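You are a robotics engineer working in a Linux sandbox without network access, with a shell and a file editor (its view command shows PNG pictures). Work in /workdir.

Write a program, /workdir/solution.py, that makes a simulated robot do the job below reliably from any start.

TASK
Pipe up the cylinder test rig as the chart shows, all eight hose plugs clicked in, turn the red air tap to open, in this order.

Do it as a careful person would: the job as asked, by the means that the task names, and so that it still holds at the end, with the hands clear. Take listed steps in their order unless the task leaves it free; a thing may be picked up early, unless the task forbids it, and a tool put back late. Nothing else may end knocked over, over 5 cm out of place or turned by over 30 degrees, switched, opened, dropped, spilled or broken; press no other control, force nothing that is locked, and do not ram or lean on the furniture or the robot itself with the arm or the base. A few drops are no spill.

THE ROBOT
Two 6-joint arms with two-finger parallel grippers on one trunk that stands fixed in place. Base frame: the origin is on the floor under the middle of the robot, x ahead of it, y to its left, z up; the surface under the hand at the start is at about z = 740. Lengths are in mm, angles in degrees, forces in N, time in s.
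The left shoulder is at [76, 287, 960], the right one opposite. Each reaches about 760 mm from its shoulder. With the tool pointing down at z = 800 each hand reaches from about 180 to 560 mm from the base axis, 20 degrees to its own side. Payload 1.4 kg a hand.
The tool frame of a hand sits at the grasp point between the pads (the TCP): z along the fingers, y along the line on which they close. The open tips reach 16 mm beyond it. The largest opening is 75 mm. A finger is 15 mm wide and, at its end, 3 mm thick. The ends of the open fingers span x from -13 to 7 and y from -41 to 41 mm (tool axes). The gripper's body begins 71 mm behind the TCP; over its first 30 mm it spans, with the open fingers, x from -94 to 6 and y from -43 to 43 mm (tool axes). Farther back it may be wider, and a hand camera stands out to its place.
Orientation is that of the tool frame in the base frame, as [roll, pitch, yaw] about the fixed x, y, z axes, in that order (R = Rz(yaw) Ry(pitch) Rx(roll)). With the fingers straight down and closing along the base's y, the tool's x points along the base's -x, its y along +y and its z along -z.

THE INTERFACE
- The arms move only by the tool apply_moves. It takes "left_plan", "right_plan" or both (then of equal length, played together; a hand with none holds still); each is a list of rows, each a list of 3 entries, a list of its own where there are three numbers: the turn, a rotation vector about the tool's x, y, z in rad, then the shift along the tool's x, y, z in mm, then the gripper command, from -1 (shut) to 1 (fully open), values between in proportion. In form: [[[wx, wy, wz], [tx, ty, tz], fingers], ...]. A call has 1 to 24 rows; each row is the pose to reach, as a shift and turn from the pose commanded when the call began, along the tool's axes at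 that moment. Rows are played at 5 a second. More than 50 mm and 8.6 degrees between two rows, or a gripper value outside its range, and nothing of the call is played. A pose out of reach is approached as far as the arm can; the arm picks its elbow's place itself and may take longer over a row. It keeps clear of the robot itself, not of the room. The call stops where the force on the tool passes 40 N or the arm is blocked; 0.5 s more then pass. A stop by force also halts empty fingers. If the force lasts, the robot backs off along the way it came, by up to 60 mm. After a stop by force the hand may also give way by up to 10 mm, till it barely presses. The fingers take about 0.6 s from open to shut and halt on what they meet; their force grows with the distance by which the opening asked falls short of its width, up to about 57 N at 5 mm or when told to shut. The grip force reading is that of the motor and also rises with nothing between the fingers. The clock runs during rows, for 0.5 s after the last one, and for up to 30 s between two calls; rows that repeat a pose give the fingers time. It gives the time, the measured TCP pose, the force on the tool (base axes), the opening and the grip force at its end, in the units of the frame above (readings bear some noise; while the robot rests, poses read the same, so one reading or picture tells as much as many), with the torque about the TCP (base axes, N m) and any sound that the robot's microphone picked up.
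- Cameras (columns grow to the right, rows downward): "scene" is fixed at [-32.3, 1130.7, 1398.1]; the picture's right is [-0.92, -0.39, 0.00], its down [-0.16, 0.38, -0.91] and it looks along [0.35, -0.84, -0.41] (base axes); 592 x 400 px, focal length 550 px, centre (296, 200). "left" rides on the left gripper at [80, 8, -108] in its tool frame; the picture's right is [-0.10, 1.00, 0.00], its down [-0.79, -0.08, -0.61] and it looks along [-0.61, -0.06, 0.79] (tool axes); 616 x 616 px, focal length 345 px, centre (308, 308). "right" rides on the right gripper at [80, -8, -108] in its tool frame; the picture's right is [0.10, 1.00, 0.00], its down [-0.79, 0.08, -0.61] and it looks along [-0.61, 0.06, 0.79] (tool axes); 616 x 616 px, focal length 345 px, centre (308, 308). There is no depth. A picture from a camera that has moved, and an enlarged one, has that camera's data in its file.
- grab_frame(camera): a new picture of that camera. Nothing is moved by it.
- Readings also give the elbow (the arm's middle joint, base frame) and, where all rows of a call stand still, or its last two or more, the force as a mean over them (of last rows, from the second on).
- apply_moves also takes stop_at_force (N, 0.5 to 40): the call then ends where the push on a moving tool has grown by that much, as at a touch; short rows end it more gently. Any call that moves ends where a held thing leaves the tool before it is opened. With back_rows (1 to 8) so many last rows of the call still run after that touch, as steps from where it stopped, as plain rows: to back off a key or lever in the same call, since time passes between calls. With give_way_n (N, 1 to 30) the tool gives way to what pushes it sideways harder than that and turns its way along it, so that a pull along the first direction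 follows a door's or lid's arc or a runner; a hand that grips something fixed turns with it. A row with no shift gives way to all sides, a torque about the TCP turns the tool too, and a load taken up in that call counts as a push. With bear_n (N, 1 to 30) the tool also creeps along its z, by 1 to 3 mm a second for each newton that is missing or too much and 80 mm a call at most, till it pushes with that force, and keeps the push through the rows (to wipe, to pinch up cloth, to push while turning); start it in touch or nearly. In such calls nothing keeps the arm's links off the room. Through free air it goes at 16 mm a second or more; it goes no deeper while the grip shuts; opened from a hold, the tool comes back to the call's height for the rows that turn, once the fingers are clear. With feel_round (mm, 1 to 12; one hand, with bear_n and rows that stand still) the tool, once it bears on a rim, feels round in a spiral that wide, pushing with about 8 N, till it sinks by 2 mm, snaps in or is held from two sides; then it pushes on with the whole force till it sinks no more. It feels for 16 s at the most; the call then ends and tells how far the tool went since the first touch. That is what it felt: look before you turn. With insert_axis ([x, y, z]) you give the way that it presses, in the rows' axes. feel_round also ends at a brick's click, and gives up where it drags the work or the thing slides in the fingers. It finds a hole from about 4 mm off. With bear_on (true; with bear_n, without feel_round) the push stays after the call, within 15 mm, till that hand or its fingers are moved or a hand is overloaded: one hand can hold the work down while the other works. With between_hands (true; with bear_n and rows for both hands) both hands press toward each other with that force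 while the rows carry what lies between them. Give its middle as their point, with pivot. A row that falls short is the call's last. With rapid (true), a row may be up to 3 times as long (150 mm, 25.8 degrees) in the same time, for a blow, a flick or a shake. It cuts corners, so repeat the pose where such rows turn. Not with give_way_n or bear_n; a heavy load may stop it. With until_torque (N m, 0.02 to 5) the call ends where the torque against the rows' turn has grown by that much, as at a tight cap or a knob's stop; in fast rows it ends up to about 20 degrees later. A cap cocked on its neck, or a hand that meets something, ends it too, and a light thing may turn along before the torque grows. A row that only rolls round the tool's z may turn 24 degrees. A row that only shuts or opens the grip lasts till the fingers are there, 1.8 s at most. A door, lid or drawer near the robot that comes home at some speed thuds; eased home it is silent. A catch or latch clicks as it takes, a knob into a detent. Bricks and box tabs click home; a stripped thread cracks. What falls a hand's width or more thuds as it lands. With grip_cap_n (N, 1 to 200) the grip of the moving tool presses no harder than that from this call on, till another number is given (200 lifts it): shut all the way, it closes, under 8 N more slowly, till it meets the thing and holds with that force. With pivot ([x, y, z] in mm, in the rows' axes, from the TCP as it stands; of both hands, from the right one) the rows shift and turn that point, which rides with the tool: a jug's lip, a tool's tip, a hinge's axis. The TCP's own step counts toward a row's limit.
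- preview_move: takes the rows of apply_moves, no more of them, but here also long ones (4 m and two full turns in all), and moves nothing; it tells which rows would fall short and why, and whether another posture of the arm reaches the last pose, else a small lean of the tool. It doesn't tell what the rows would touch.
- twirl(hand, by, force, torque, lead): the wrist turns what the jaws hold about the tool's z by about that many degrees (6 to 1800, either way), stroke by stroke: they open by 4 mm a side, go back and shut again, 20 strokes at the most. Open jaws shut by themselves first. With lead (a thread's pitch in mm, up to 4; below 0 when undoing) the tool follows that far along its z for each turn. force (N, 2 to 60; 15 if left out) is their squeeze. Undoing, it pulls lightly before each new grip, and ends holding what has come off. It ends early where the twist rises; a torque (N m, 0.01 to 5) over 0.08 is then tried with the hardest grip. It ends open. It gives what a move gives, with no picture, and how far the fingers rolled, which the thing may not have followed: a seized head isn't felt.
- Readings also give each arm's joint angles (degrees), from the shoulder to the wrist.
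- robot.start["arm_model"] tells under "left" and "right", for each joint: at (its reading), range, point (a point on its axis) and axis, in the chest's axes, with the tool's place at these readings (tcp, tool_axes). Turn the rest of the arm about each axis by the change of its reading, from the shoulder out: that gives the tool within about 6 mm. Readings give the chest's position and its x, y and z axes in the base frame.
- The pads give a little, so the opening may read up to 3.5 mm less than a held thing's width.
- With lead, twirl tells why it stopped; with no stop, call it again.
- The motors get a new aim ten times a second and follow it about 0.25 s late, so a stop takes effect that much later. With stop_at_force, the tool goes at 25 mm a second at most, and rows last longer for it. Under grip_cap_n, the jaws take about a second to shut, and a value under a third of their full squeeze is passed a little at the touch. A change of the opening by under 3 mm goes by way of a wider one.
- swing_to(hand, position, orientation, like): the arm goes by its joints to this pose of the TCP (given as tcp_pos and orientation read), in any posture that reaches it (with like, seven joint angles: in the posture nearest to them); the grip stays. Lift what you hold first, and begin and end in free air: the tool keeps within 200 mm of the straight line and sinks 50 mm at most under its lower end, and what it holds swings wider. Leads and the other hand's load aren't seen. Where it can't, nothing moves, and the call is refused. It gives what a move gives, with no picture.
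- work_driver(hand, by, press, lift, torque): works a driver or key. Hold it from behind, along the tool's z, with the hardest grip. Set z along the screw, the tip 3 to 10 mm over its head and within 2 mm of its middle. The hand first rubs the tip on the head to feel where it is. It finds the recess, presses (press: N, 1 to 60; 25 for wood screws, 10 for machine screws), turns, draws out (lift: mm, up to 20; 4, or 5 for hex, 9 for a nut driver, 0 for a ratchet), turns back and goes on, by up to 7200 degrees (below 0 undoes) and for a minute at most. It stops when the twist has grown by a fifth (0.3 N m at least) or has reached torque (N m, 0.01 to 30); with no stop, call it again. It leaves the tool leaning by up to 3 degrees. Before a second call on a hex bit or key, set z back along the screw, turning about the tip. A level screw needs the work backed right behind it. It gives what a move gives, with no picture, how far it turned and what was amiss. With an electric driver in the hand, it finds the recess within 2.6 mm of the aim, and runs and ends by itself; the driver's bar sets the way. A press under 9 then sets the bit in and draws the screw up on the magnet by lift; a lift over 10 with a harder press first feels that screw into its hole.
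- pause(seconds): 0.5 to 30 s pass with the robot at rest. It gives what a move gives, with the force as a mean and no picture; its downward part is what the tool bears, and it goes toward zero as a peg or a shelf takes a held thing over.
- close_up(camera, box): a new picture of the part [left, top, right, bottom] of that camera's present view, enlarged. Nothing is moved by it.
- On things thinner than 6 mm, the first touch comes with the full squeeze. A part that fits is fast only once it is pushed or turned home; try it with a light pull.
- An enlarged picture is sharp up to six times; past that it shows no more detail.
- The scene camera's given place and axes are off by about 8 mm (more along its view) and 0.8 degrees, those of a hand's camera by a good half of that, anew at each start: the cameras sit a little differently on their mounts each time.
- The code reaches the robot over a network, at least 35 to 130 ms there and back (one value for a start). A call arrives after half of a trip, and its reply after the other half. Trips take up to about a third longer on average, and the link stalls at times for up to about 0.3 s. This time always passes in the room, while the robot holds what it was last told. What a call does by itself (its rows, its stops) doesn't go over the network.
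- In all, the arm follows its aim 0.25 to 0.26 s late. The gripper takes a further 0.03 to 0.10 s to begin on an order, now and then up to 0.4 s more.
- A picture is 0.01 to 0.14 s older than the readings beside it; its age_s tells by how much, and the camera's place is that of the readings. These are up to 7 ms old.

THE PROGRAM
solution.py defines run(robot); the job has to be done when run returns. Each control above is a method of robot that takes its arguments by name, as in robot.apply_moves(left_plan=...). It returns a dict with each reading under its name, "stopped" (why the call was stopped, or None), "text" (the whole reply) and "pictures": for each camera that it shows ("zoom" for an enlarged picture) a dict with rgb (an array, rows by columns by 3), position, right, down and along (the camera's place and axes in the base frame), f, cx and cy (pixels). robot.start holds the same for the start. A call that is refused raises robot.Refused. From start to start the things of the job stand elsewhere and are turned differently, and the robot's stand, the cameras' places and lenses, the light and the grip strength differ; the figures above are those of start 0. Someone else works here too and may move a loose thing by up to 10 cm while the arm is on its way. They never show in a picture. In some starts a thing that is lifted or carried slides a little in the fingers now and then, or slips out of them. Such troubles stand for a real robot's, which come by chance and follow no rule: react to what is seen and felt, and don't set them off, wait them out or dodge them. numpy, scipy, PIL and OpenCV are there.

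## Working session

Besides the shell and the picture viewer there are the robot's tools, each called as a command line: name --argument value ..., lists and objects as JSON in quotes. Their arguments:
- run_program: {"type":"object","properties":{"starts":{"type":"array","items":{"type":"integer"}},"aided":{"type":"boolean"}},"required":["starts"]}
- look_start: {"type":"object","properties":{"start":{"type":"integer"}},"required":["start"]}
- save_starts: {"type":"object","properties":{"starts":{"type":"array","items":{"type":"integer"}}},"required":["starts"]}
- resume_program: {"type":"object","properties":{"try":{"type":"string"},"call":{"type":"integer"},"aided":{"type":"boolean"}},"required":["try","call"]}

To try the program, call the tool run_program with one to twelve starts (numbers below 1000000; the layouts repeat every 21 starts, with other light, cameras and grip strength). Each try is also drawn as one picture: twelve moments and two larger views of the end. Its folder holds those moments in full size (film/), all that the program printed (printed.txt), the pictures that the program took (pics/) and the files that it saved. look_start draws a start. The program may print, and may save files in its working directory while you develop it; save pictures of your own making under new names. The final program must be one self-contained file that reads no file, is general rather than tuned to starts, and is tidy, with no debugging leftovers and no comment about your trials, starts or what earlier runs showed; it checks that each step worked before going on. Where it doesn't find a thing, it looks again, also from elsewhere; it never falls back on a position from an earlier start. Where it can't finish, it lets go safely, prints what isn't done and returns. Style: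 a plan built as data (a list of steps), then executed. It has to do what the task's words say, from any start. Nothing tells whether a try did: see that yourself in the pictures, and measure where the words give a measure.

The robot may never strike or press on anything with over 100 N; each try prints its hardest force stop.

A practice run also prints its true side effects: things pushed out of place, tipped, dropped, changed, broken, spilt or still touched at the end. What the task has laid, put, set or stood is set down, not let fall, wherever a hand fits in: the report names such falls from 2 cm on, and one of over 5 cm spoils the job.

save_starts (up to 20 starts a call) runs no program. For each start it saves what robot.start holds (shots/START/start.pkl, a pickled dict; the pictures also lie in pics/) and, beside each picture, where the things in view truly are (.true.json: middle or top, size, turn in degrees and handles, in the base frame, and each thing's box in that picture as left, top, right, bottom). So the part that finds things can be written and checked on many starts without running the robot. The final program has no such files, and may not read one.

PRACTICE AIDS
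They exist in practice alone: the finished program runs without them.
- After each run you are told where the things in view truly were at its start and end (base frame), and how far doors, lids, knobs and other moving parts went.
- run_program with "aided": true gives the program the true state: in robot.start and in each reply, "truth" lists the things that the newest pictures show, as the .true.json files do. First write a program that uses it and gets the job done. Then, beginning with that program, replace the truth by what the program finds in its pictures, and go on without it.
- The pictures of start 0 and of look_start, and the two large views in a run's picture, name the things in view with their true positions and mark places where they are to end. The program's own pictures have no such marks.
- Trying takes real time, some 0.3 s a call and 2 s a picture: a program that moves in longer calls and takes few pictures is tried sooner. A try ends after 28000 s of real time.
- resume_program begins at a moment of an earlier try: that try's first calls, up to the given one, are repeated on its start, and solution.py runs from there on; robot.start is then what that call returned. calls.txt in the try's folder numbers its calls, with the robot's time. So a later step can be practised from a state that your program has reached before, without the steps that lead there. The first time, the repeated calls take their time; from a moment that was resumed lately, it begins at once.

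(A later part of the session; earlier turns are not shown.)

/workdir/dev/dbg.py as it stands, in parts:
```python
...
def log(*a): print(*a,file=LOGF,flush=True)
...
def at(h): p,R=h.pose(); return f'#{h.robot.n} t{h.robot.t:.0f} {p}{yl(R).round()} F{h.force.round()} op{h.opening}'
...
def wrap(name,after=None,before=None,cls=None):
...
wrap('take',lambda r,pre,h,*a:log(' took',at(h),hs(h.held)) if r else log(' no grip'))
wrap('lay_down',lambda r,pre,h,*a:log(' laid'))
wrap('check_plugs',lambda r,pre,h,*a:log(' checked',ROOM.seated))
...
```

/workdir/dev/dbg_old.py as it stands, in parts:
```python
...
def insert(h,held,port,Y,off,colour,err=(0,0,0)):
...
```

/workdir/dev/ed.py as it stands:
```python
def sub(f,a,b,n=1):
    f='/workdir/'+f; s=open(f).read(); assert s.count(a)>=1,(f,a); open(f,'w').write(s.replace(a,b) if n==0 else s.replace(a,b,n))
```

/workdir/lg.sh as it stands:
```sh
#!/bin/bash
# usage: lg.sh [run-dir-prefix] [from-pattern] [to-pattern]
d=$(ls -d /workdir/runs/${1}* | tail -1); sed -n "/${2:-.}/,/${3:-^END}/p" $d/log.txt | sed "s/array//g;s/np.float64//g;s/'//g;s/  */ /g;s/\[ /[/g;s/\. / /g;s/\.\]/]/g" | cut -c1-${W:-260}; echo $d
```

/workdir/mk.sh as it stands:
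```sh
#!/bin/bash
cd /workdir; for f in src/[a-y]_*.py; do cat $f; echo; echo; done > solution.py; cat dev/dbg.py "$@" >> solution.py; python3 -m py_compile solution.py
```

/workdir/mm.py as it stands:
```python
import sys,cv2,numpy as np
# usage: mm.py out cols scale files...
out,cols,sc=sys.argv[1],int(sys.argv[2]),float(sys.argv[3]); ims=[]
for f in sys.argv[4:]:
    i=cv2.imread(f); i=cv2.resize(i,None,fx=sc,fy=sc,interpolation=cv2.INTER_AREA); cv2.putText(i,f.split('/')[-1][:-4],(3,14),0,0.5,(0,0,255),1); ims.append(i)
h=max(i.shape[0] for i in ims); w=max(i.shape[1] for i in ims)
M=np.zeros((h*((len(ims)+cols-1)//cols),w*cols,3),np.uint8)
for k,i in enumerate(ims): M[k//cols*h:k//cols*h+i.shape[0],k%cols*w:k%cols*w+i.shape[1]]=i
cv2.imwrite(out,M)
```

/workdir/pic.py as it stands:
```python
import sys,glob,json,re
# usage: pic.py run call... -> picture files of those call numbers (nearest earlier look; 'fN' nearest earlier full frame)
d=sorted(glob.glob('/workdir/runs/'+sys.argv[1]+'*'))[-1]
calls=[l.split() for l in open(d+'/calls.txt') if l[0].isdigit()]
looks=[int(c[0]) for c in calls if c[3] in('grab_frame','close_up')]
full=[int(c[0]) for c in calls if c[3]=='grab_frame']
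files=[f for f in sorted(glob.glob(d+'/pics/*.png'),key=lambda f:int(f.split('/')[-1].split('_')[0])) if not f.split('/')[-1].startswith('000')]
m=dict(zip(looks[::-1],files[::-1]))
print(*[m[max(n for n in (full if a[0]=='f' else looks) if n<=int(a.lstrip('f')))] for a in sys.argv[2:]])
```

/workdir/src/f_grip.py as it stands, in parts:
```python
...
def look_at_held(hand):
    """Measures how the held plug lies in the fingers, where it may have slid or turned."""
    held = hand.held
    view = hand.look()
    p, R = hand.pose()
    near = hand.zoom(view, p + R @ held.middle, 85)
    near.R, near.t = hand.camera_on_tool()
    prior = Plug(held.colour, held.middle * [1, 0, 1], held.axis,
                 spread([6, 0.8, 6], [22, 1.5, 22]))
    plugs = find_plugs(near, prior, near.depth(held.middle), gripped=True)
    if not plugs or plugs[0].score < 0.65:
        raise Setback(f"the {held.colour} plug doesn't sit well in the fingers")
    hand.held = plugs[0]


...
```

run_program --starts '[17,18,3,8]' --aided true

```text
start 17: the program ran to its end; ended at 1098 s after 659 calls; force stops 0; side effects: none; picture: runs/030_start17/film.png
truly, at the start (base frame, mm): yellow air hose middle [505.0, 412.0, 744.0]; yellow hose plug middle [418.0, 450.0, 748.0], turned 84.0 degrees; yellow hose plug middle [410.0, 396.0, 748.0], turned 83.0 degrees; blue air hose middle [582.0, 397.0, 747.0]; blue hose plug middle [490.0, 414.0, 749.0], turned 95.0 degrees; blue hose plug middle [493.0, 369.0, 748.0], turned 91.0 degrees; yellow air hose middle [410.0, -107.0, 750.0]; yellow hose plug middle [355.0, -40.0, 749.0], turned -152.0 degrees; yellow hose plug middle [337.0, -55.0, 748.0], turned -114.0 degrees; blue air hose middle [422.0, -140.0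, 747.0]; blue hose plug middle [338.0, -200.0, 748.0], turned 143.0 degrees; blue hose plug middle [433.0, -245.0, 748.0], turned 169.0 degrees; red air tap middle [566.0, -5.0, 796.0], turned to 0.0 degrees (shut 0.0, open -90.0); valve bonnet middle [381.0, -372.0, 767.0], turned 90.0 degrees; valve bonnet middle [444.0, -370.0, 767.0], turned 85.0 degrees; valve bonnet middle [504.0, -372.0, 767.0], turned 91.0 degrees
truly, at the end (base frame, mm): yellow air hose middle [539.0, 174.0, 895.0]; yellow hose plug middle [569.0, 220.0, 806.0], turned 26.0 degrees; yellow hose plug middle [494.0, 135.0, 806.0], turned 132.0 degrees; blue air hose middle [538.0, 199.0, 895.0]; blue hose plug middle [494.0, 225.0, 806.0], turned 27.0 degrees; blue hose plug middle [569.0, 170.0, 807.0], turned 108.0 degrees; yellow air hose middle [494.0, 102.0, 893.0]; yellow hose plug middle [568.0, 120.0, 806.0], turned -20.0 degrees; yellow hose plug middle [420.0, 85.0, 807.0], turned -32.0 degrees; blue air hose middle [494.0, 40.0, 890.0]; blue hose plug middle [420.0, -5.0, 807.0], turned 159.0 degrees; blue hose plug middle [569.0, 70.0, 806.0], turned -162.0 degrees; red air tap middle [569.0, -2.0, 796.0], turned to -90.0 degrees (shut 0.0, open -90.0); valve bonnet middle [381.0, -372.0, 767.0], turned 90.0 degrees; valve body middle [380.0, -437.0, 764.0], turned -83.0 degrees; valve bonnet middle [444.0, -370.0, 767.0], turned 85.0 degrees
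truly, parts that move: red air tap turns from 0 (shut) to -90 (open) degrees: 0 at the start, -90 to 0 on the way, -90 at the end
yellow hose into D: the yellow plug doesn't sit well in the fingers
The rig is piped up and the tap is open.

start 18: the program ran to its end; ended at 678 s after 448 calls; force stops 0; side effects: none; picture: runs/030_start18/film.png
truly, at the start (base frame, mm): yellow air hose middle [551.0, 288.0, 744.0]; yellow hose plug middle [462.0, 323.0, 748.0], turned 84.0 degrees; yellow hose plug middle [457.0, 270.0, 748.0], turned 84.0 degrees; blue air hose middle [415.0, 193.0, 744.0]; blue hose plug middle [338.0, 190.0, 748.0], turned 90.0 degrees; blue hose plug middle [338.0, 136.0, 748.0], turned 91.0 degrees; yellow air hose middle [430.0, -171.0, 755.0]; yellow hose plug middle [340.0, -142.0, 748.0], turned 100.0 degrees; yellow hose plug middle [349.0, -195.0, 748.0], turned 99.0 degrees; blue air hose middle [510.0, -250.0, 744.0]; blue hose plug middle [428.0, -202.0, 748.0], turned 76.0 degrees; blue hose plug middle [415.0, -255.0, 748.0], turned 76.0 degrees; red air tap middle [566.0, -105.0, 796.0], turned to 0.0 degrees (shut 0.0, open -90.0)
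truly, at the end (base frame, mm): yellow air hose middle [537.0, 77.0, 896.0]; yellow hose plug middle [569.0, 120.0, 806.0], turned 27.0 degrees; yellow hose plug middle [494.0, 35.0, 806.0], turned 132.0 degrees; blue air hose middle [562.0, 111.0, 866.0]; blue hose plug middle [495.0, 124.0, 806.0], turned 25.0 degrees; blue hose plug middle [569.0, 70.0, 806.0], turned 51.0 degrees; yellow air hose middle [500.0, -12.0, 888.0]; yellow hose plug middle [420.0, -15.0, 806.0], turned 149.0 degrees; yellow hose plug middle [568.0, 19.0, 807.0], turned 155.0 degrees; blue air hose middle [494.0, -61.0, 890.0]; blue hose plug middle [419.0, -105.0, 806.0], turned 160.0 degrees; blue hose plug middle [569.0, -30.0, 806.0], turned 180.0 degrees; red air tap middle [569.0, -102.0, 796.0], turned to -90.0 degrees (shut 0.0, open -90.0); valve bonnet middle [381.0, -472.0, 767.0], turned 90.0 degrees; valve bonnet middle [444.0, -470.0, 767.0], turned 85.0 degrees; valve body middle [380.0, -537.0, 764.0], turned -83.0 degrees
truly, parts that move: red air tap turns from 0 (shut) to -90 (open) degrees: 0 at the start, -90 to 0 on the way, -90 at the end
blue hose into 2: the free blue plug had to be moved first
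The rig is piped up and the tap is open.

start 3: the program ran to its end; ended at 520 s after 360 calls; force stops 0; side effects: none; picture: runs/030_start3/film.png
truly, at the start (base frame, mm): yellow air hose middle [502.0, 327.0, 744.0]; yellow hose plug middle [427.0, 390.0, 748.0], turned 65.0 degrees; yellow hose plug middle [409.0, 340.0, 748.0], turned 65.0 degrees; blue air hose middle [540.0, 260.0, 747.0]; blue hose plug middle [454.0, 296.0, 749.0], turned 84.0 degrees; blue hose plug middle [444.0, 245.0, 748.0], turned 83.0 degrees; yellow air hose middle [497.0, -135.0, 744.0]; yellow hose plug middle [401.0, -135.0, 748.0], turned 106.0 degrees; yellow hose plug middle [416.0, -187.0, 748.0], turned 106.0 degrees; blue air hose middle [475.0, -297.0, 744.0]; blue hose plug middle [390.0, -256.0, 748.0], turned 80.0 degrees; blue hose plug middle [381.0, -309.0, 748.0], turned 80.0 degrees; red air tap middle [566.0, -55.0, 796.0], turned to 0.0 degrees (shut 0.0, open -90.0); valve bonnet middle [381.0, -422.0, 767.0], turned 90.0 degrees; valve bonnet middle [444.0, -419.0, 767.0], turned 85.0 degrees
truly, at the end (base frame, mm): yellow air hose middle [539.0, 124.0, 895.0]; yellow hose plug middle [569.0, 170.0, 806.0], turned 28.0 degrees; yellow hose plug middle [494.0, 85.0, 806.0], turned 131.0 degrees; blue air hose middle [539.0, 149.0, 895.0]; blue hose plug middle [494.0, 175.0, 806.0], turned 27.0 degrees; blue hose plug middle [569.0, 120.0, 806.0], turned 112.0 degrees; yellow air hose middle [494.0, 58.0, 892.0]; yellow hose plug middle [419.0, 35.0, 806.0], turned 148.0 degrees; yellow hose plug middle [569.0, 70.0, 806.0], turned 162.0 degrees; blue air hose middle [493.0, -10.0, 890.0]; blue hose plug middle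 [419.0, -55.0, 806.0], turned 160.0 degrees; blue hose plug middle [569.0, 20.0, 806.0], turned -163.0 degrees; red air tap middle [569.0, -52.0, 796.0], turned to -90.0 degrees (shut 0.0, open -90.0); valve bonnet middle [381.0, -422.0, 767.0], turned 90.0 degrees; valve body middle [380.0, -487.0, 764.0], turned -83.0 degrees; valve bonnet middle [444.0, -419.0, 767.0], turned 85.0 degrees
truly, parts that move: red air tap turns from 0 (shut) to -90 (open) degrees: 0 at the start, -90 to 0 on the way, -90 at the end
The rig is piped up and the tap is open.

start 8: the program ran to its end; ended at 581 s after 383 calls; force stops 0; side effects: none; picture: runs/030_start8/film.png
truly, at the start (base frame, mm): yellow air hose middle [425.0, 253.0, 744.0]; yellow hose plug middle [349.0, 303.0, 748.0], turned 66.0 degrees; yellow hose plug middle [327.0, 254.0, 748.0], turned 65.0 degrees; blue air hose middle [493.0, 190.0, 744.0]; blue hose plug middle [399.0, 209.0, 748.0], turned 95.0 degrees; blue hose plug middle [404.0, 156.0, 748.0], turned 94.0 degrees; yellow air hose middle [506.0, -246.0, 744.0]; yellow hose plug middle [411.0, -239.0, 748.0], turned 103.0 degrees; yellow hose plug middle [423.0, -292.0, 748.0], turned 102.0 degrees; blue air hose middle [507.0, -395.0, 744.0]; blue hose plug middle [414.0, -376.0, 748.0], turned 95.0 degrees; blue hose plug middle [418.0, -430.0, 748.0], turned 94.0 degrees; red air tap middle [516.0, -155.0, 796.0], turned to 0.0 degrees (shut 0.0, open -90.0); blue t-shirt middle [268.0, 553.0, 766.0], its own corners (two of the hem, then the upper outer ends) [[379.0, 500.0, 742.0], [258.0, 477.0, 742.0], [361.0, 623.0, 751.0], [355.0, 425.0, 741.0]], the middle of its top edge [167.0, 519.0, 743.0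], 17% lying open; folded green t-shirt middle [578.0, 541.0, 769.0], turned -89.0 degrees
truly, at the end (base frame, mm): yellow air hose middle [491.0, 30.0, 895.0]; yellow hose plug middle [519.0, 70.0, 806.0], turned 28.0 degrees; yellow hose plug middle [444.0, -15.0, 806.0], turned 126.0 degrees; blue air hose middle [488.0, 48.0, 894.0]; blue hose plug middle [444.0, 75.0, 806.0], turned 26.0 degrees; blue hose plug middle [519.0, 20.0, 806.0], turned 99.0 degrees; yellow air hose middle [445.0, -42.0, 892.0]; yellow hose plug middle [369.0, -65.0, 806.0], turned 148.0 degrees; yellow hose plug middle [519.0, -30.0, 806.0], turned 159.0 degrees; blue air hose middle [445.0, -111.0, 890.0]; blue hose plug middle [370.0, -155.0, 807.0], turned 160.0 degrees; blue hose plug middle [519.0, -80.0, 806.0], turned -180.0 degrees; red air tap middle [519.0, -152.0, 796.0], turned to -90.0 degrees (shut 0.0, open -90.0); valve bonnet middle [331.0, -522.0, 767.0], turned 90.0 degrees; valve bonnet middle [394.0, -520.0, 767.0], turned 85.0 degrees; blue t-shirt middle [268.0, 553.0, 766.0], its own corners (two of the hem, then the upper outer ends) [[379.0, 500.0, 742.0], [258.0, 477.0, 742.0], [361.0, 623.0, 751.0], [355.0, 425.0, 741.0]], the middle of its top edge [167.0, 519.0, 743.0], 17% lying open
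truly, parts that move: red air tap turns from 0 (shut) to -90 (open) degrees: 0 at the start, -90 to 0 on the way, -90 at the end
yellow hose into 1: the fingers don't get round the yellow plug
The rig is piped up and the tap is open.
```

```bash
cd /workdir && W=230 ./lg.sh 030_start17 'STEP yellow hose into D' 'STEP yellow hose into 3' | grep -v -E '^ travel|settle|heard' | head -70; echo; W=230 ./lg.sh 030_start8 'STEP yellow hose into 1' 'STEP make room' | grep -v -E 'heldfit|heard'
```

```text
STEP yellow hose into D right #184 t278
 survey #188 open False covered False True [[-234.5 -52.4 747.9] az-25 t85 s0.78 d[-2.5 -2.4 -0.1] Ty-114t87, [-214.7 -36 748.7] az-61 t93 s0.75 d[-0.7 -1 -0.3] Ty-152t97] other [([-232., -193]), ([-140., -238])]
 loose #192 agree 110 [[-232.9 -50.6 748.2] az-25 t86 s0.83 d[-0.9 -0.6 0.2] Ty-114t87, [-216.1 -35.6 749.6] az-63 t92 s0.60 d[-2.1 -0.6 0.6] Ty-152t97]
 took #196 t302 [-238.1 -48.4 790.5][-25 -2 -0] F[1 0 -1] op14.0 [-9.3 0 12.3] a84.9 b0.0
 released #204 t316 [-214.7 -204 828.3][0 -6 -0] F[-0 -1 -2] op27.3
 laid
 survey #209 open False covered True True [[-205.1 -203.5 748 ] az-1 t79 s0.78 d[0.9 -0.5 -1 ] Ty-86t79, [-177.5 -156.9 747.9] az-55 t87 s0.74 d[-0.5 0.1 0.9] Ty-144t90] other [([-183., -225]), ([-142., -243])]
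 loose #213 agree 14 [[-144.8 -251.7 748.7] az64 t90 s0.80 d[-1.8 -3.7 1.7] Ty154t90]
 took #219 t343 [-146.8 -251.5 780.2][64 -16 1] F[2 2 -2] op14.8 [1.8 0 15.2] a75.7 b-0.0
 released #227 t358 [-168.7 -131.3 830.9][-15 -14 -0] F[5 2 -2] op26.5
 laid
 survey #232 open False covered False True [[-81.8 -94.3 748.2] az-88 t89 s0.72 d[2.2 0.7 -1.8] Ty-178t86, [-66.9 -108.4 748.3] az-125 t90 s0.67 d[-0.9 -0.4 1.3] Ty144t90] other [([-192., -121]), ([-165., -49])]
 loose #236 agree 91 [[-84 -96.9 750.4] az-90 t86 s0.80 d[0 -1.9 0.4] Ty-178t86, [-66.6 -110.4 749.2] az-126 t89 s0.76 d[-0.6 -2.4 2.2] Ty144t90]
 took #246 t393 [-69.7 -112.8 789.4][54 -1 0] F[-0 -0 -2] op14.4 [-0.6 0 11.7] a-89.8 b-0.0
 released #254 t409 [-231.4 -168 829.1][90 -0 0] F[-1 -0 -2] op26.5
 laid
 survey #259 open False covered False False [[-232.7 -160 748.5] az-89 t90 s0.85 d[0.3 0 0.5] Ty-179t93, [-281.5 -188.1 748.3] az-35 t86 s0.72 d[-2.5 -1.1 0.3] Ty-124t87] other [([-166., -48]), ([-192., -122])]
 loose #263 agree 0 [[-232.3 -161.2 748.5] az-88 t92 s0.84 d[0.7 -1.2 0.5] Ty-179t93]
 took #268 t440 [-234.2 -167.2 788.5][-89 -17 -0] F[-0 0 -2] op14.4 [-2 0 11.7] a75.0 b0.0
 released #276 t455 [-212.4 -245.2 827.5][-0 -15 -0] F[-3 1 -1] op26.5
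 laid
 survey #281 open False covered False False [[-231.7 -244 748 ] az1 t91 s0.85 d[1.3 0 0 ] Ty-91t94, [-220.5 -277.4 748.1] az42 t86 s0.82 d[-2.5 -0.4 0.1] Ty-47t87] other [([-192., -121]), ([-168., -49])]
 loose #285 agree 55 [[-219.8 -279.8 749 ] az42 t87 s0.87 d[-1.8 -2.8 1 ] Ty-47t87]
 took #290 t482 [-218.1 -277.6 788.8][42 -12 0] F[0 1 -2] op14.4 [-2 0 10.8] a74.8 b-0.0
 released #298 t495 [-209 -184.7 825.8][-0 -15 0] F[0 -0 -3] op27.7
 laid
 survey #303 open True covered False False [[-203 -292.3 748.1] az30 t88 s0.85 d[1 0.7 0.1] Ty-60t90, [-231.4 -183 747.9] az1 t90 s0.83 d[-1.4 -1 -1.1] Ty-90t93] other [([-165., -48]), ([-192., -121])]
 loose #307 agree 30 [[-231.3 -184.1 750.8] az-1 t93 s0.86 d[-1.3 -2.1 1.8] Ty-90t93]
 took #313 t523 [-224.1 -185.3 791.6][-1 -30 -0] F[2 2 -3] op12.9 [-2 0 10.9] a62.8 b0.0
 heldfit [[-2.5 0.1 10.7] a63.4 b-0.1 s0.60 [0.75, 0.64], [-19.8 1.6 -0.2] a18.1 b1.6 s0.41 [0.74, 0.31]]
PRINT yellow hose into D: the yellow plug doesnt sit well in the fingers
 released #325 t547 [-195 -184.9 825.5][-0 -29 0] F[0 1 -3] op26.9
 survey #330 open False covered False True [[-187.9 -133 748.9] az-33 t86 s0.80 d[0.1 0 0.9] Ty-122t87, [-119.7 -101.7 749.4] az-99 t94 s0.72 d[3.3 1.3 -3.6] Ty169t94] other [([-170., -45]), ([-178., -115])]
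 loose #334 agree 25 [[-189.2 -135 749.2] az-33 t87 s0.89 d[-1.2 -2 1.2] Ty-122t87]
 took #339 t576 [-185.3 -137.8 787 ][-33 -13 -0] F[1 1 -2] op14.0 [-2.2 0 10.4] a74.9 b0.0
 released #347 t589 [-189.4 -183.8 827.1][-0 -15 0] F[2 1 -1] op26.9
 laid
 survey #352 open False covered False False [[-207.9 -179 748.1] az-16 t87 s0.84 d[-1.9 -1 0.1] Ty-106t90, [-143.7 -130.7 749.2] az-94 t94 s0.84 d[1.3 0.3 -0.8] Ty177t100] other [([-170., -46]), ([-180., -116])]
 loose #356 agree 0 [[-143.3 -132.5 750.1] az-91 t98 s0.84 d[1.7 -1.5 0.1] Ty177t100]
 took #362 t619 [-143.7 -140.4 788.6][-91 -23 -0] F[-0 1 -2] op13.3 [-1.7 0 10.6] a74.9 b0.0
 released #370 t634 [-170.6 -244.6 829 ][-0 -15 -0] F[-4 0 -1] op26.9
 laid
 survey #375 open False covered False False [[-179.9 -285.4 748.7] az45 t89 s0.85 d[-2.9 -0.4 0.7] Ty-44t88, [-191.4 -246.6 747.9] az1 t92 s0.81 d[1.6 0.4 -0.1] Ty-91t94] other [([-168., -45]), ([-182., -116])]
 loose #379 agree 0 [[-193.8 -248.5 750.1] az0 t94 s0.83 d[-0.8 -1.5 2.1] Ty-91t94]
 took #385 t660 [-186.6 -248.6 790.3][1 -19 0] F[2 -1 -3] op14.4 [-3.1 0 10.8] a75.1 b-0.0
 released #393 t672 [-172.3 -245.2 826.2][0 -15 -0] F[-5 0 -2] op27.7
 laid
 survey #398 open False covered False False [[-180.4 -277 747.5] az44 t84 s0.83 d[1.6 0 -0.5] Ty-48t87, [-195.9 -244.6 747.9] az-1 t89 s0.80 d[-1.9 0.4 -0.1] Ty-91t93] other [([-167., -46]), ([-181., -116])]
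 loose #402 agree 93 [[-183.3 -278.8 748.9] az41 t87 s0.86 d[-1.3 -1.8 0.9] Ty-48t87]
 took #407 t699 [-180.9 -276.4 788.6][41 -12 0] F[1 1 -2] op14.4 [-1.8 0 11.5] a74.9 b0.0
 released #415 t712 [-191.6 -184 830.1][-0 -15 0] F[0 0 -1] op27.3
 laid
 survey #420 open True covered False False [[-179.2 -295.3 748 ] az34 t88 s0.82 d[-2.2 -0.3 -0 ] Ty-59t91, [-211.7 -185.6 747.6] az3 t90 s0.81 d[1.3 -0.6 -1.4] Ty-88t93] other [([-168., -45]), ([-181., -117])]
 loose #424 agree 28 [[-214 -187 751] az2 t93 s0.85 d[-1 -2 2] Ty-88t93]
 took #430 t740 [-200.7 -184.3 790.5][2 -29 0] F[2 1 -2] op12.9 [-1 -0 13.7] a63.1 b0.0
 heldfit [[-0.8 0.1 15 ] a62.8 b-0.0 s0.68 [0.83, 0.66], [-18.5 0.6 6 ] a11.4 b0.7 s0.44 [0.83, 0.28]]
 held #436 t750 [-134.6 67.9 840.5][58 63 -0] F[1 0 1] op12.9 [-0.8 0.1 15 ] a62.8 b-0.0 | [-127.4 79.6 829.9] az-123 t1 s0.68 d[-0.4 0.6 -0.1] Ty-33t2
 press D True [-0.3 0.5 3.7] (0,0,-4.6|4) (-1,-1,-8.4|6) (-0,-1,-11.3|11) (1,1,-12.5|-0) (2,-0,-12.6|5) (3,0,-10.2|-4) (0,1,-12.5|3)
 released #449 t767 [-190.2 26.1 849.9][58 63 0] F[2 3 -2] op26.9
STEP yellow hose into 3 right #449 t767
/workdir/runs/030_start17

STEP yellow hose into 1 left #114 t170
 travel #115 t176 [-176.1 213.6 857.8][-24 35 -0] F[-2 -0 2] op27.0 cpu0.3
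 loose #117 agree 206 [[-112.5 198.2 773.7] az-166 t4 s0.73 d[-0.5 2.2 0.7] Ty126t3]
 travel #118 t180 [-189.3 161.5 851 ][20 40 0] F[-1 3 1] op27.0 cpu0.3
 loose #120 agree 190 [[-113.2 195.8 772.8] az-155 t4 s0.75 d[-1.2 -0.2 -0.2] Ty126t3]
 travel #121 t185 [-161.6 217 801.3][-27 62 3] F[-0 -1 1] op27.0 cpu0.4
 loose #123 agree 0 [[-111.7 197.9 773.3] az-160 t4 s0.85 d[0.3 1.9 0.3] Ty126t3]
PRINT yellow hose into 1: the fingers dont get round the yellow plug
 released #132 t196 [-171.1 227.1 826 ][-27 62 3] F[2 1 -4] op27.0
 travel #133 t199 [-197.5 187.4 898.7][-25 35 0] F[1 0 -1] op27.0 cpu0.2
 loose #135 agree 240 [[-104.9 190.4 774.5] az161 t9 s0.65 d[-2.9 -0.6 1.5] Ty121t8]
 travel #136 t203 [-179.9 154.9 853.6][20 40 0] F[-1 3 0] op27.0 cpu0.3
 loose #138 agree 194 [[-104.2 190 773.1] az163 t9 s0.75 d[-2.2 -1 0.1] Ty121t8]
 travel #139 t206 [-151.9 169.4 804.6][28 63 -6] F[-0 2 2] op27.0 cpu0.2
 loose #141 agree 13 [[-102.9 190.6 772.4] az159 t8 s0.81 d[-0.9 -0.4 -0.6] Ty121t8]
 took #148 t215 [-116.9 189.3 808.5][28 62 -5] F[0 -1 -2] op12.9 [-0.2 -0 13.2] a56.8 b0.0
 held #155 t226 [-1.9 236.1 857.1][-65 57 0] F[-7 2 2] op12.9 [-1.9 -0.2 15.4] a57.3 b-0.4 | [3.9 223.4 845.8] az-144 t1 s0.83 d[-1.1 -1.6 0.8] Ty28t1
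 settle [-1.5 -0.2 -2.4] [-1.5 0.4 -2 ] [-0.8 -0.5 -1.3] [-0.1 1 -0.6] [-0.9 -0.7 -0.6]
 press 1 True [-0.9 -0.6 3.4] (-1,-1,-4.4|6) (-2,-0,-8.5|9) (-2,-0,-10.4|13) (-2,2,-15.1|12) (-1,-1,-11.6|2) (-0,-2,-10.0|-4) (-0,0,-11.8|1)
 released #171 t246 [-30.9 295.9 850.3][-65 58 -1] F[6 1 -2] op27.0
STEP make room left #171 t246
/workdir/runs/030_start8
```

View /workdir/runs/030_start17/film.png

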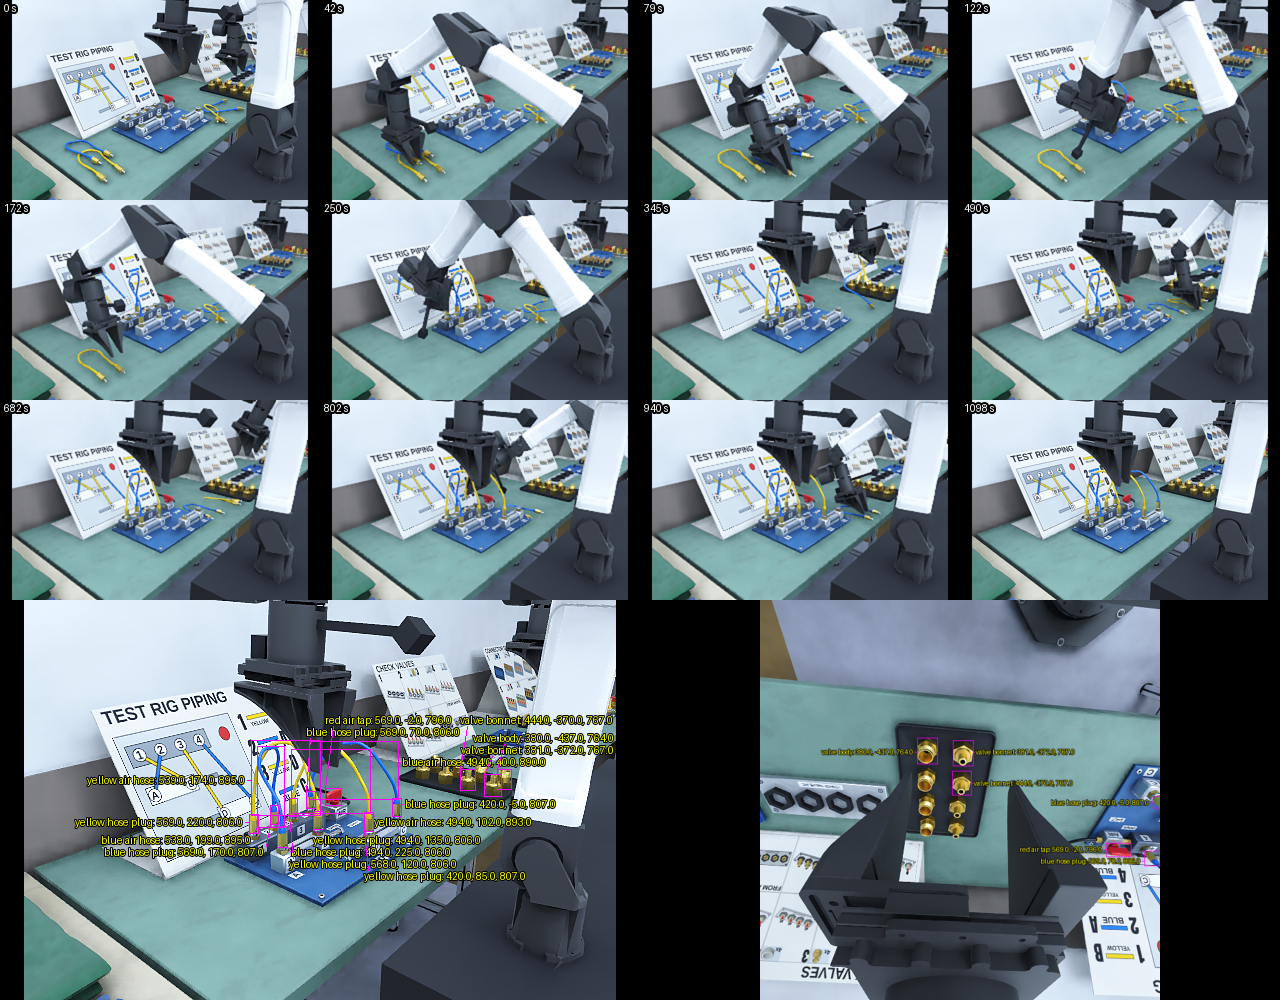

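```bash
cd /workdir && for d in runs/02[0-9]_* runs/030_*; do [ -f $d/log.txt ] && echo $d $(grep heldfit $d/log.txt | sed -E "s/^[^s]*heldfit//" | grep -o -E "^ \[('[^']*')?" | grep -o -E " s[0-9.]+" | tr -d 's\n'); done; python3 pic.py 030_start17 318 319 320 321 436; grep -n -B3 -A3 "sit well" runs/023_start12/log.txt | cut -c1-250
```

```text
runs/020_start13 0.88 0.91 0.79 0.86 0.70 0.79 0.81 0.88
runs/020_start2 0.85 0.82 0.79 0.85 0.76 0.78 0.83 0.79
runs/020_start4 0.88 0.84 0.83
runs/021_start13
runs/021_start4
runs/022_start4 0.85 0.84 0.77 0.84 0.70 0.77 0.86 0.86
runs/022_start6 0.87 0.84 0.79 0.86 0.84 0.83 0.75 0.78 0.78 0.84
runs/022_start7 0.88 0.81 0.68 0.82 0.69 0.81 0.83 0.88
runs/023_start11 0.83 0.78 0.79 0.83 0.72 0.80 0.82 0.87
runs/023_start12 0.57 0.83 0.78 0.83 0.85 0.72 0.77 0.88 0.90
runs/023_start17 0.86 0.79 0.76 0.84 0.70 0.50 0.74
runs/023_start18 0.83 0.83 0.78 0.85 0.79 0.78 0.83 0.85
runs/024_start18
runs/025_start17
runs/026_start17
runs/027_start17
runs/028_start17 0.71
runs/029_start17
runs/030_start17 0.82 0.77 0.75 0.84 0.60 0.68 0.69 0.72 0.83 0.85
runs/030_start18 0.81 0.85 0.81 0.85 0.76 0.84 0.78 0.82
runs/030_start3 0.87 0.81 0.83 0.85 0.72 0.78 0.81 0.86
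runs/030_start8 0.88 0.81 0.80 0.83 0.72 0.77 0.79 0.81
/workdir/runs/030_start17/pics/361_right.png /workdir/runs/030_start17/pics/362_zoom.png /workdir/runs/030_start17/pics/362_zoom.png /workdir/runs/030_start17/pics/362_zoom.png /workdir/runs/030_start17/pics/485_zoom.png
25- took #50 t75 [-182.1  323.5  791.5][  2. -27.  -0.] F[-0.  0. -1.] op13.0 [-0.6  0.  11.7] a63.4 b0.0
26-  travel #53 t83 [-117.5  267.2  913.6][-65.  62.   0.] F[ 4.  1. -1.] op14.3 cpu0.4
27-   heldfit ['[1.7 0.  3.7] a89.1 b-0.4 s0.57 [0.82, 0.48]']
28:PRINT blue hose into A: the blue plug doesn't sit well in the fingers
29- released #62 t99 [-168.1  323.7  787.2][  3. -27.   0.] F[-4. -0. -1.] op27.2
30-  travel #63 t102 [-270.2  306.1  996.6][ 4. -5. -0.] F[5. 0. 2.] op27.2 cpu0.1
31-  travel #66 t106 [-269.4  302.5 1002.8][ 4. 23. -2.] F[ 2. -0.  2.] op75.0 cpu0.1
```

```bash
cd /workdir && python3 mm.py view/a.png 3 0.7 runs/030_start17/pics/362_zoom.png runs/030_start17/pics/485_zoom.png $(python3 pic.py 023_start12 55) && grep -n -E "heldfit" runs/023_start17/log.txt | cut -c1-250
```

```text
26:   heldfit ['[-1.7 -0.1  9.4] a63.1 b0.5 s0.86 [1.0, 0.73]']
39:   heldfit ['[-1.3 -0.1 12.5] a62.3 b-0.2 s0.79 [0.93, 0.72]']
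52:   heldfit ['[-1.5 -0.1 12.6] a71.5 b0.1 s0.76 [0.89, 0.73]', '[-21.2  -0.2   1.4] a19.3 b2.5 s0.36 [0.7, 0.26]']
64:   heldfit ['[ 1.9 -0.1 17.2] a60.8 b-0.1 s0.84 [0.99, 0.72]']
84:   heldfit ['[-1.5  0.3 18.6] a72.3 b-0.1 s0.70 [0.83, 0.72]']
220:   heldfit ['[ 4.9 -0.4  6.6] a71.6 b-0.2 s0.50 [0.76, 0.43]', '[-12.1   0.8   7.1] a25.2 b-0.0 s0.31 [0.56, 0.31]']
230:   heldfit ['[-2.1 -0.1 12.6] a65.2 b0.3 s0.74 [0.87, 0.73]']
```

View /workdir/view/a.png

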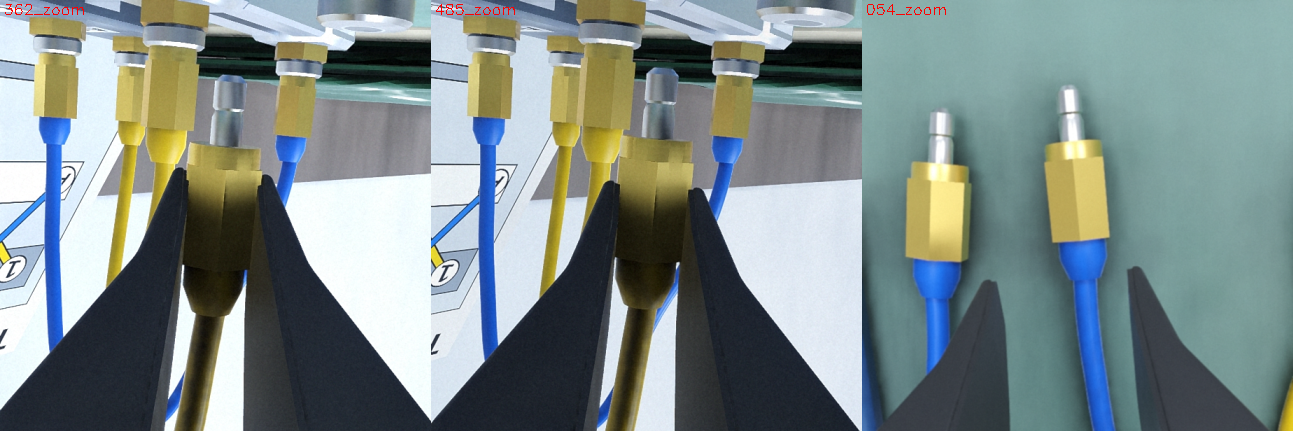

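```bash
cd /workdir && sed -n 121,134p runs/030_start8/calls.txt | cut -c1-250; python3 mm.py view/a.png 4 0.55 $(python3 pic.py 030_start8 122 123 134 135)
```

```text
121 184.8 s apply_moves
122 185.0 s grab_frame
123 185.1 s close_up
124 186.5 s apply_moves
125 187.5 s apply_moves
126 189.2 s apply_moves
127 190.2 s apply_moves
128 191.7 s apply_moves
129 192.7 s apply_moves
130 194.2 s apply_moves
131 195.2 s apply_moves
132 196.5 s apply_moves
133 198.6 s apply_moves
134 198.7 s grab_frame
```

View /workdir/view/a.png

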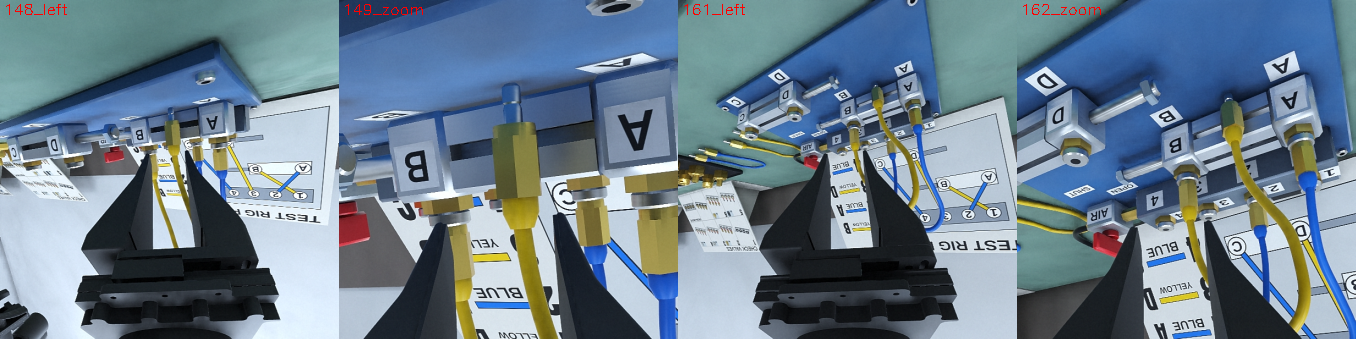

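```bash
cd /workdir && python3 - <<'E'
import sys; sys.path.insert(0,'dev')
from ed import sub
sub('src/f_grip.py','plugs[0].score < 0.65','plugs[0].score < 0.55')
sub('dev/dbg.py',"wrap('lay_down',","wrap('let_go',None,lambda h:log(' let_go at',at(h),'grip',h.grip,'missed',[m[0] for m in h.missed]))\nwrap('lay_down',")
E
./mk.sh dev/none.py
```

```text
(no output)
```

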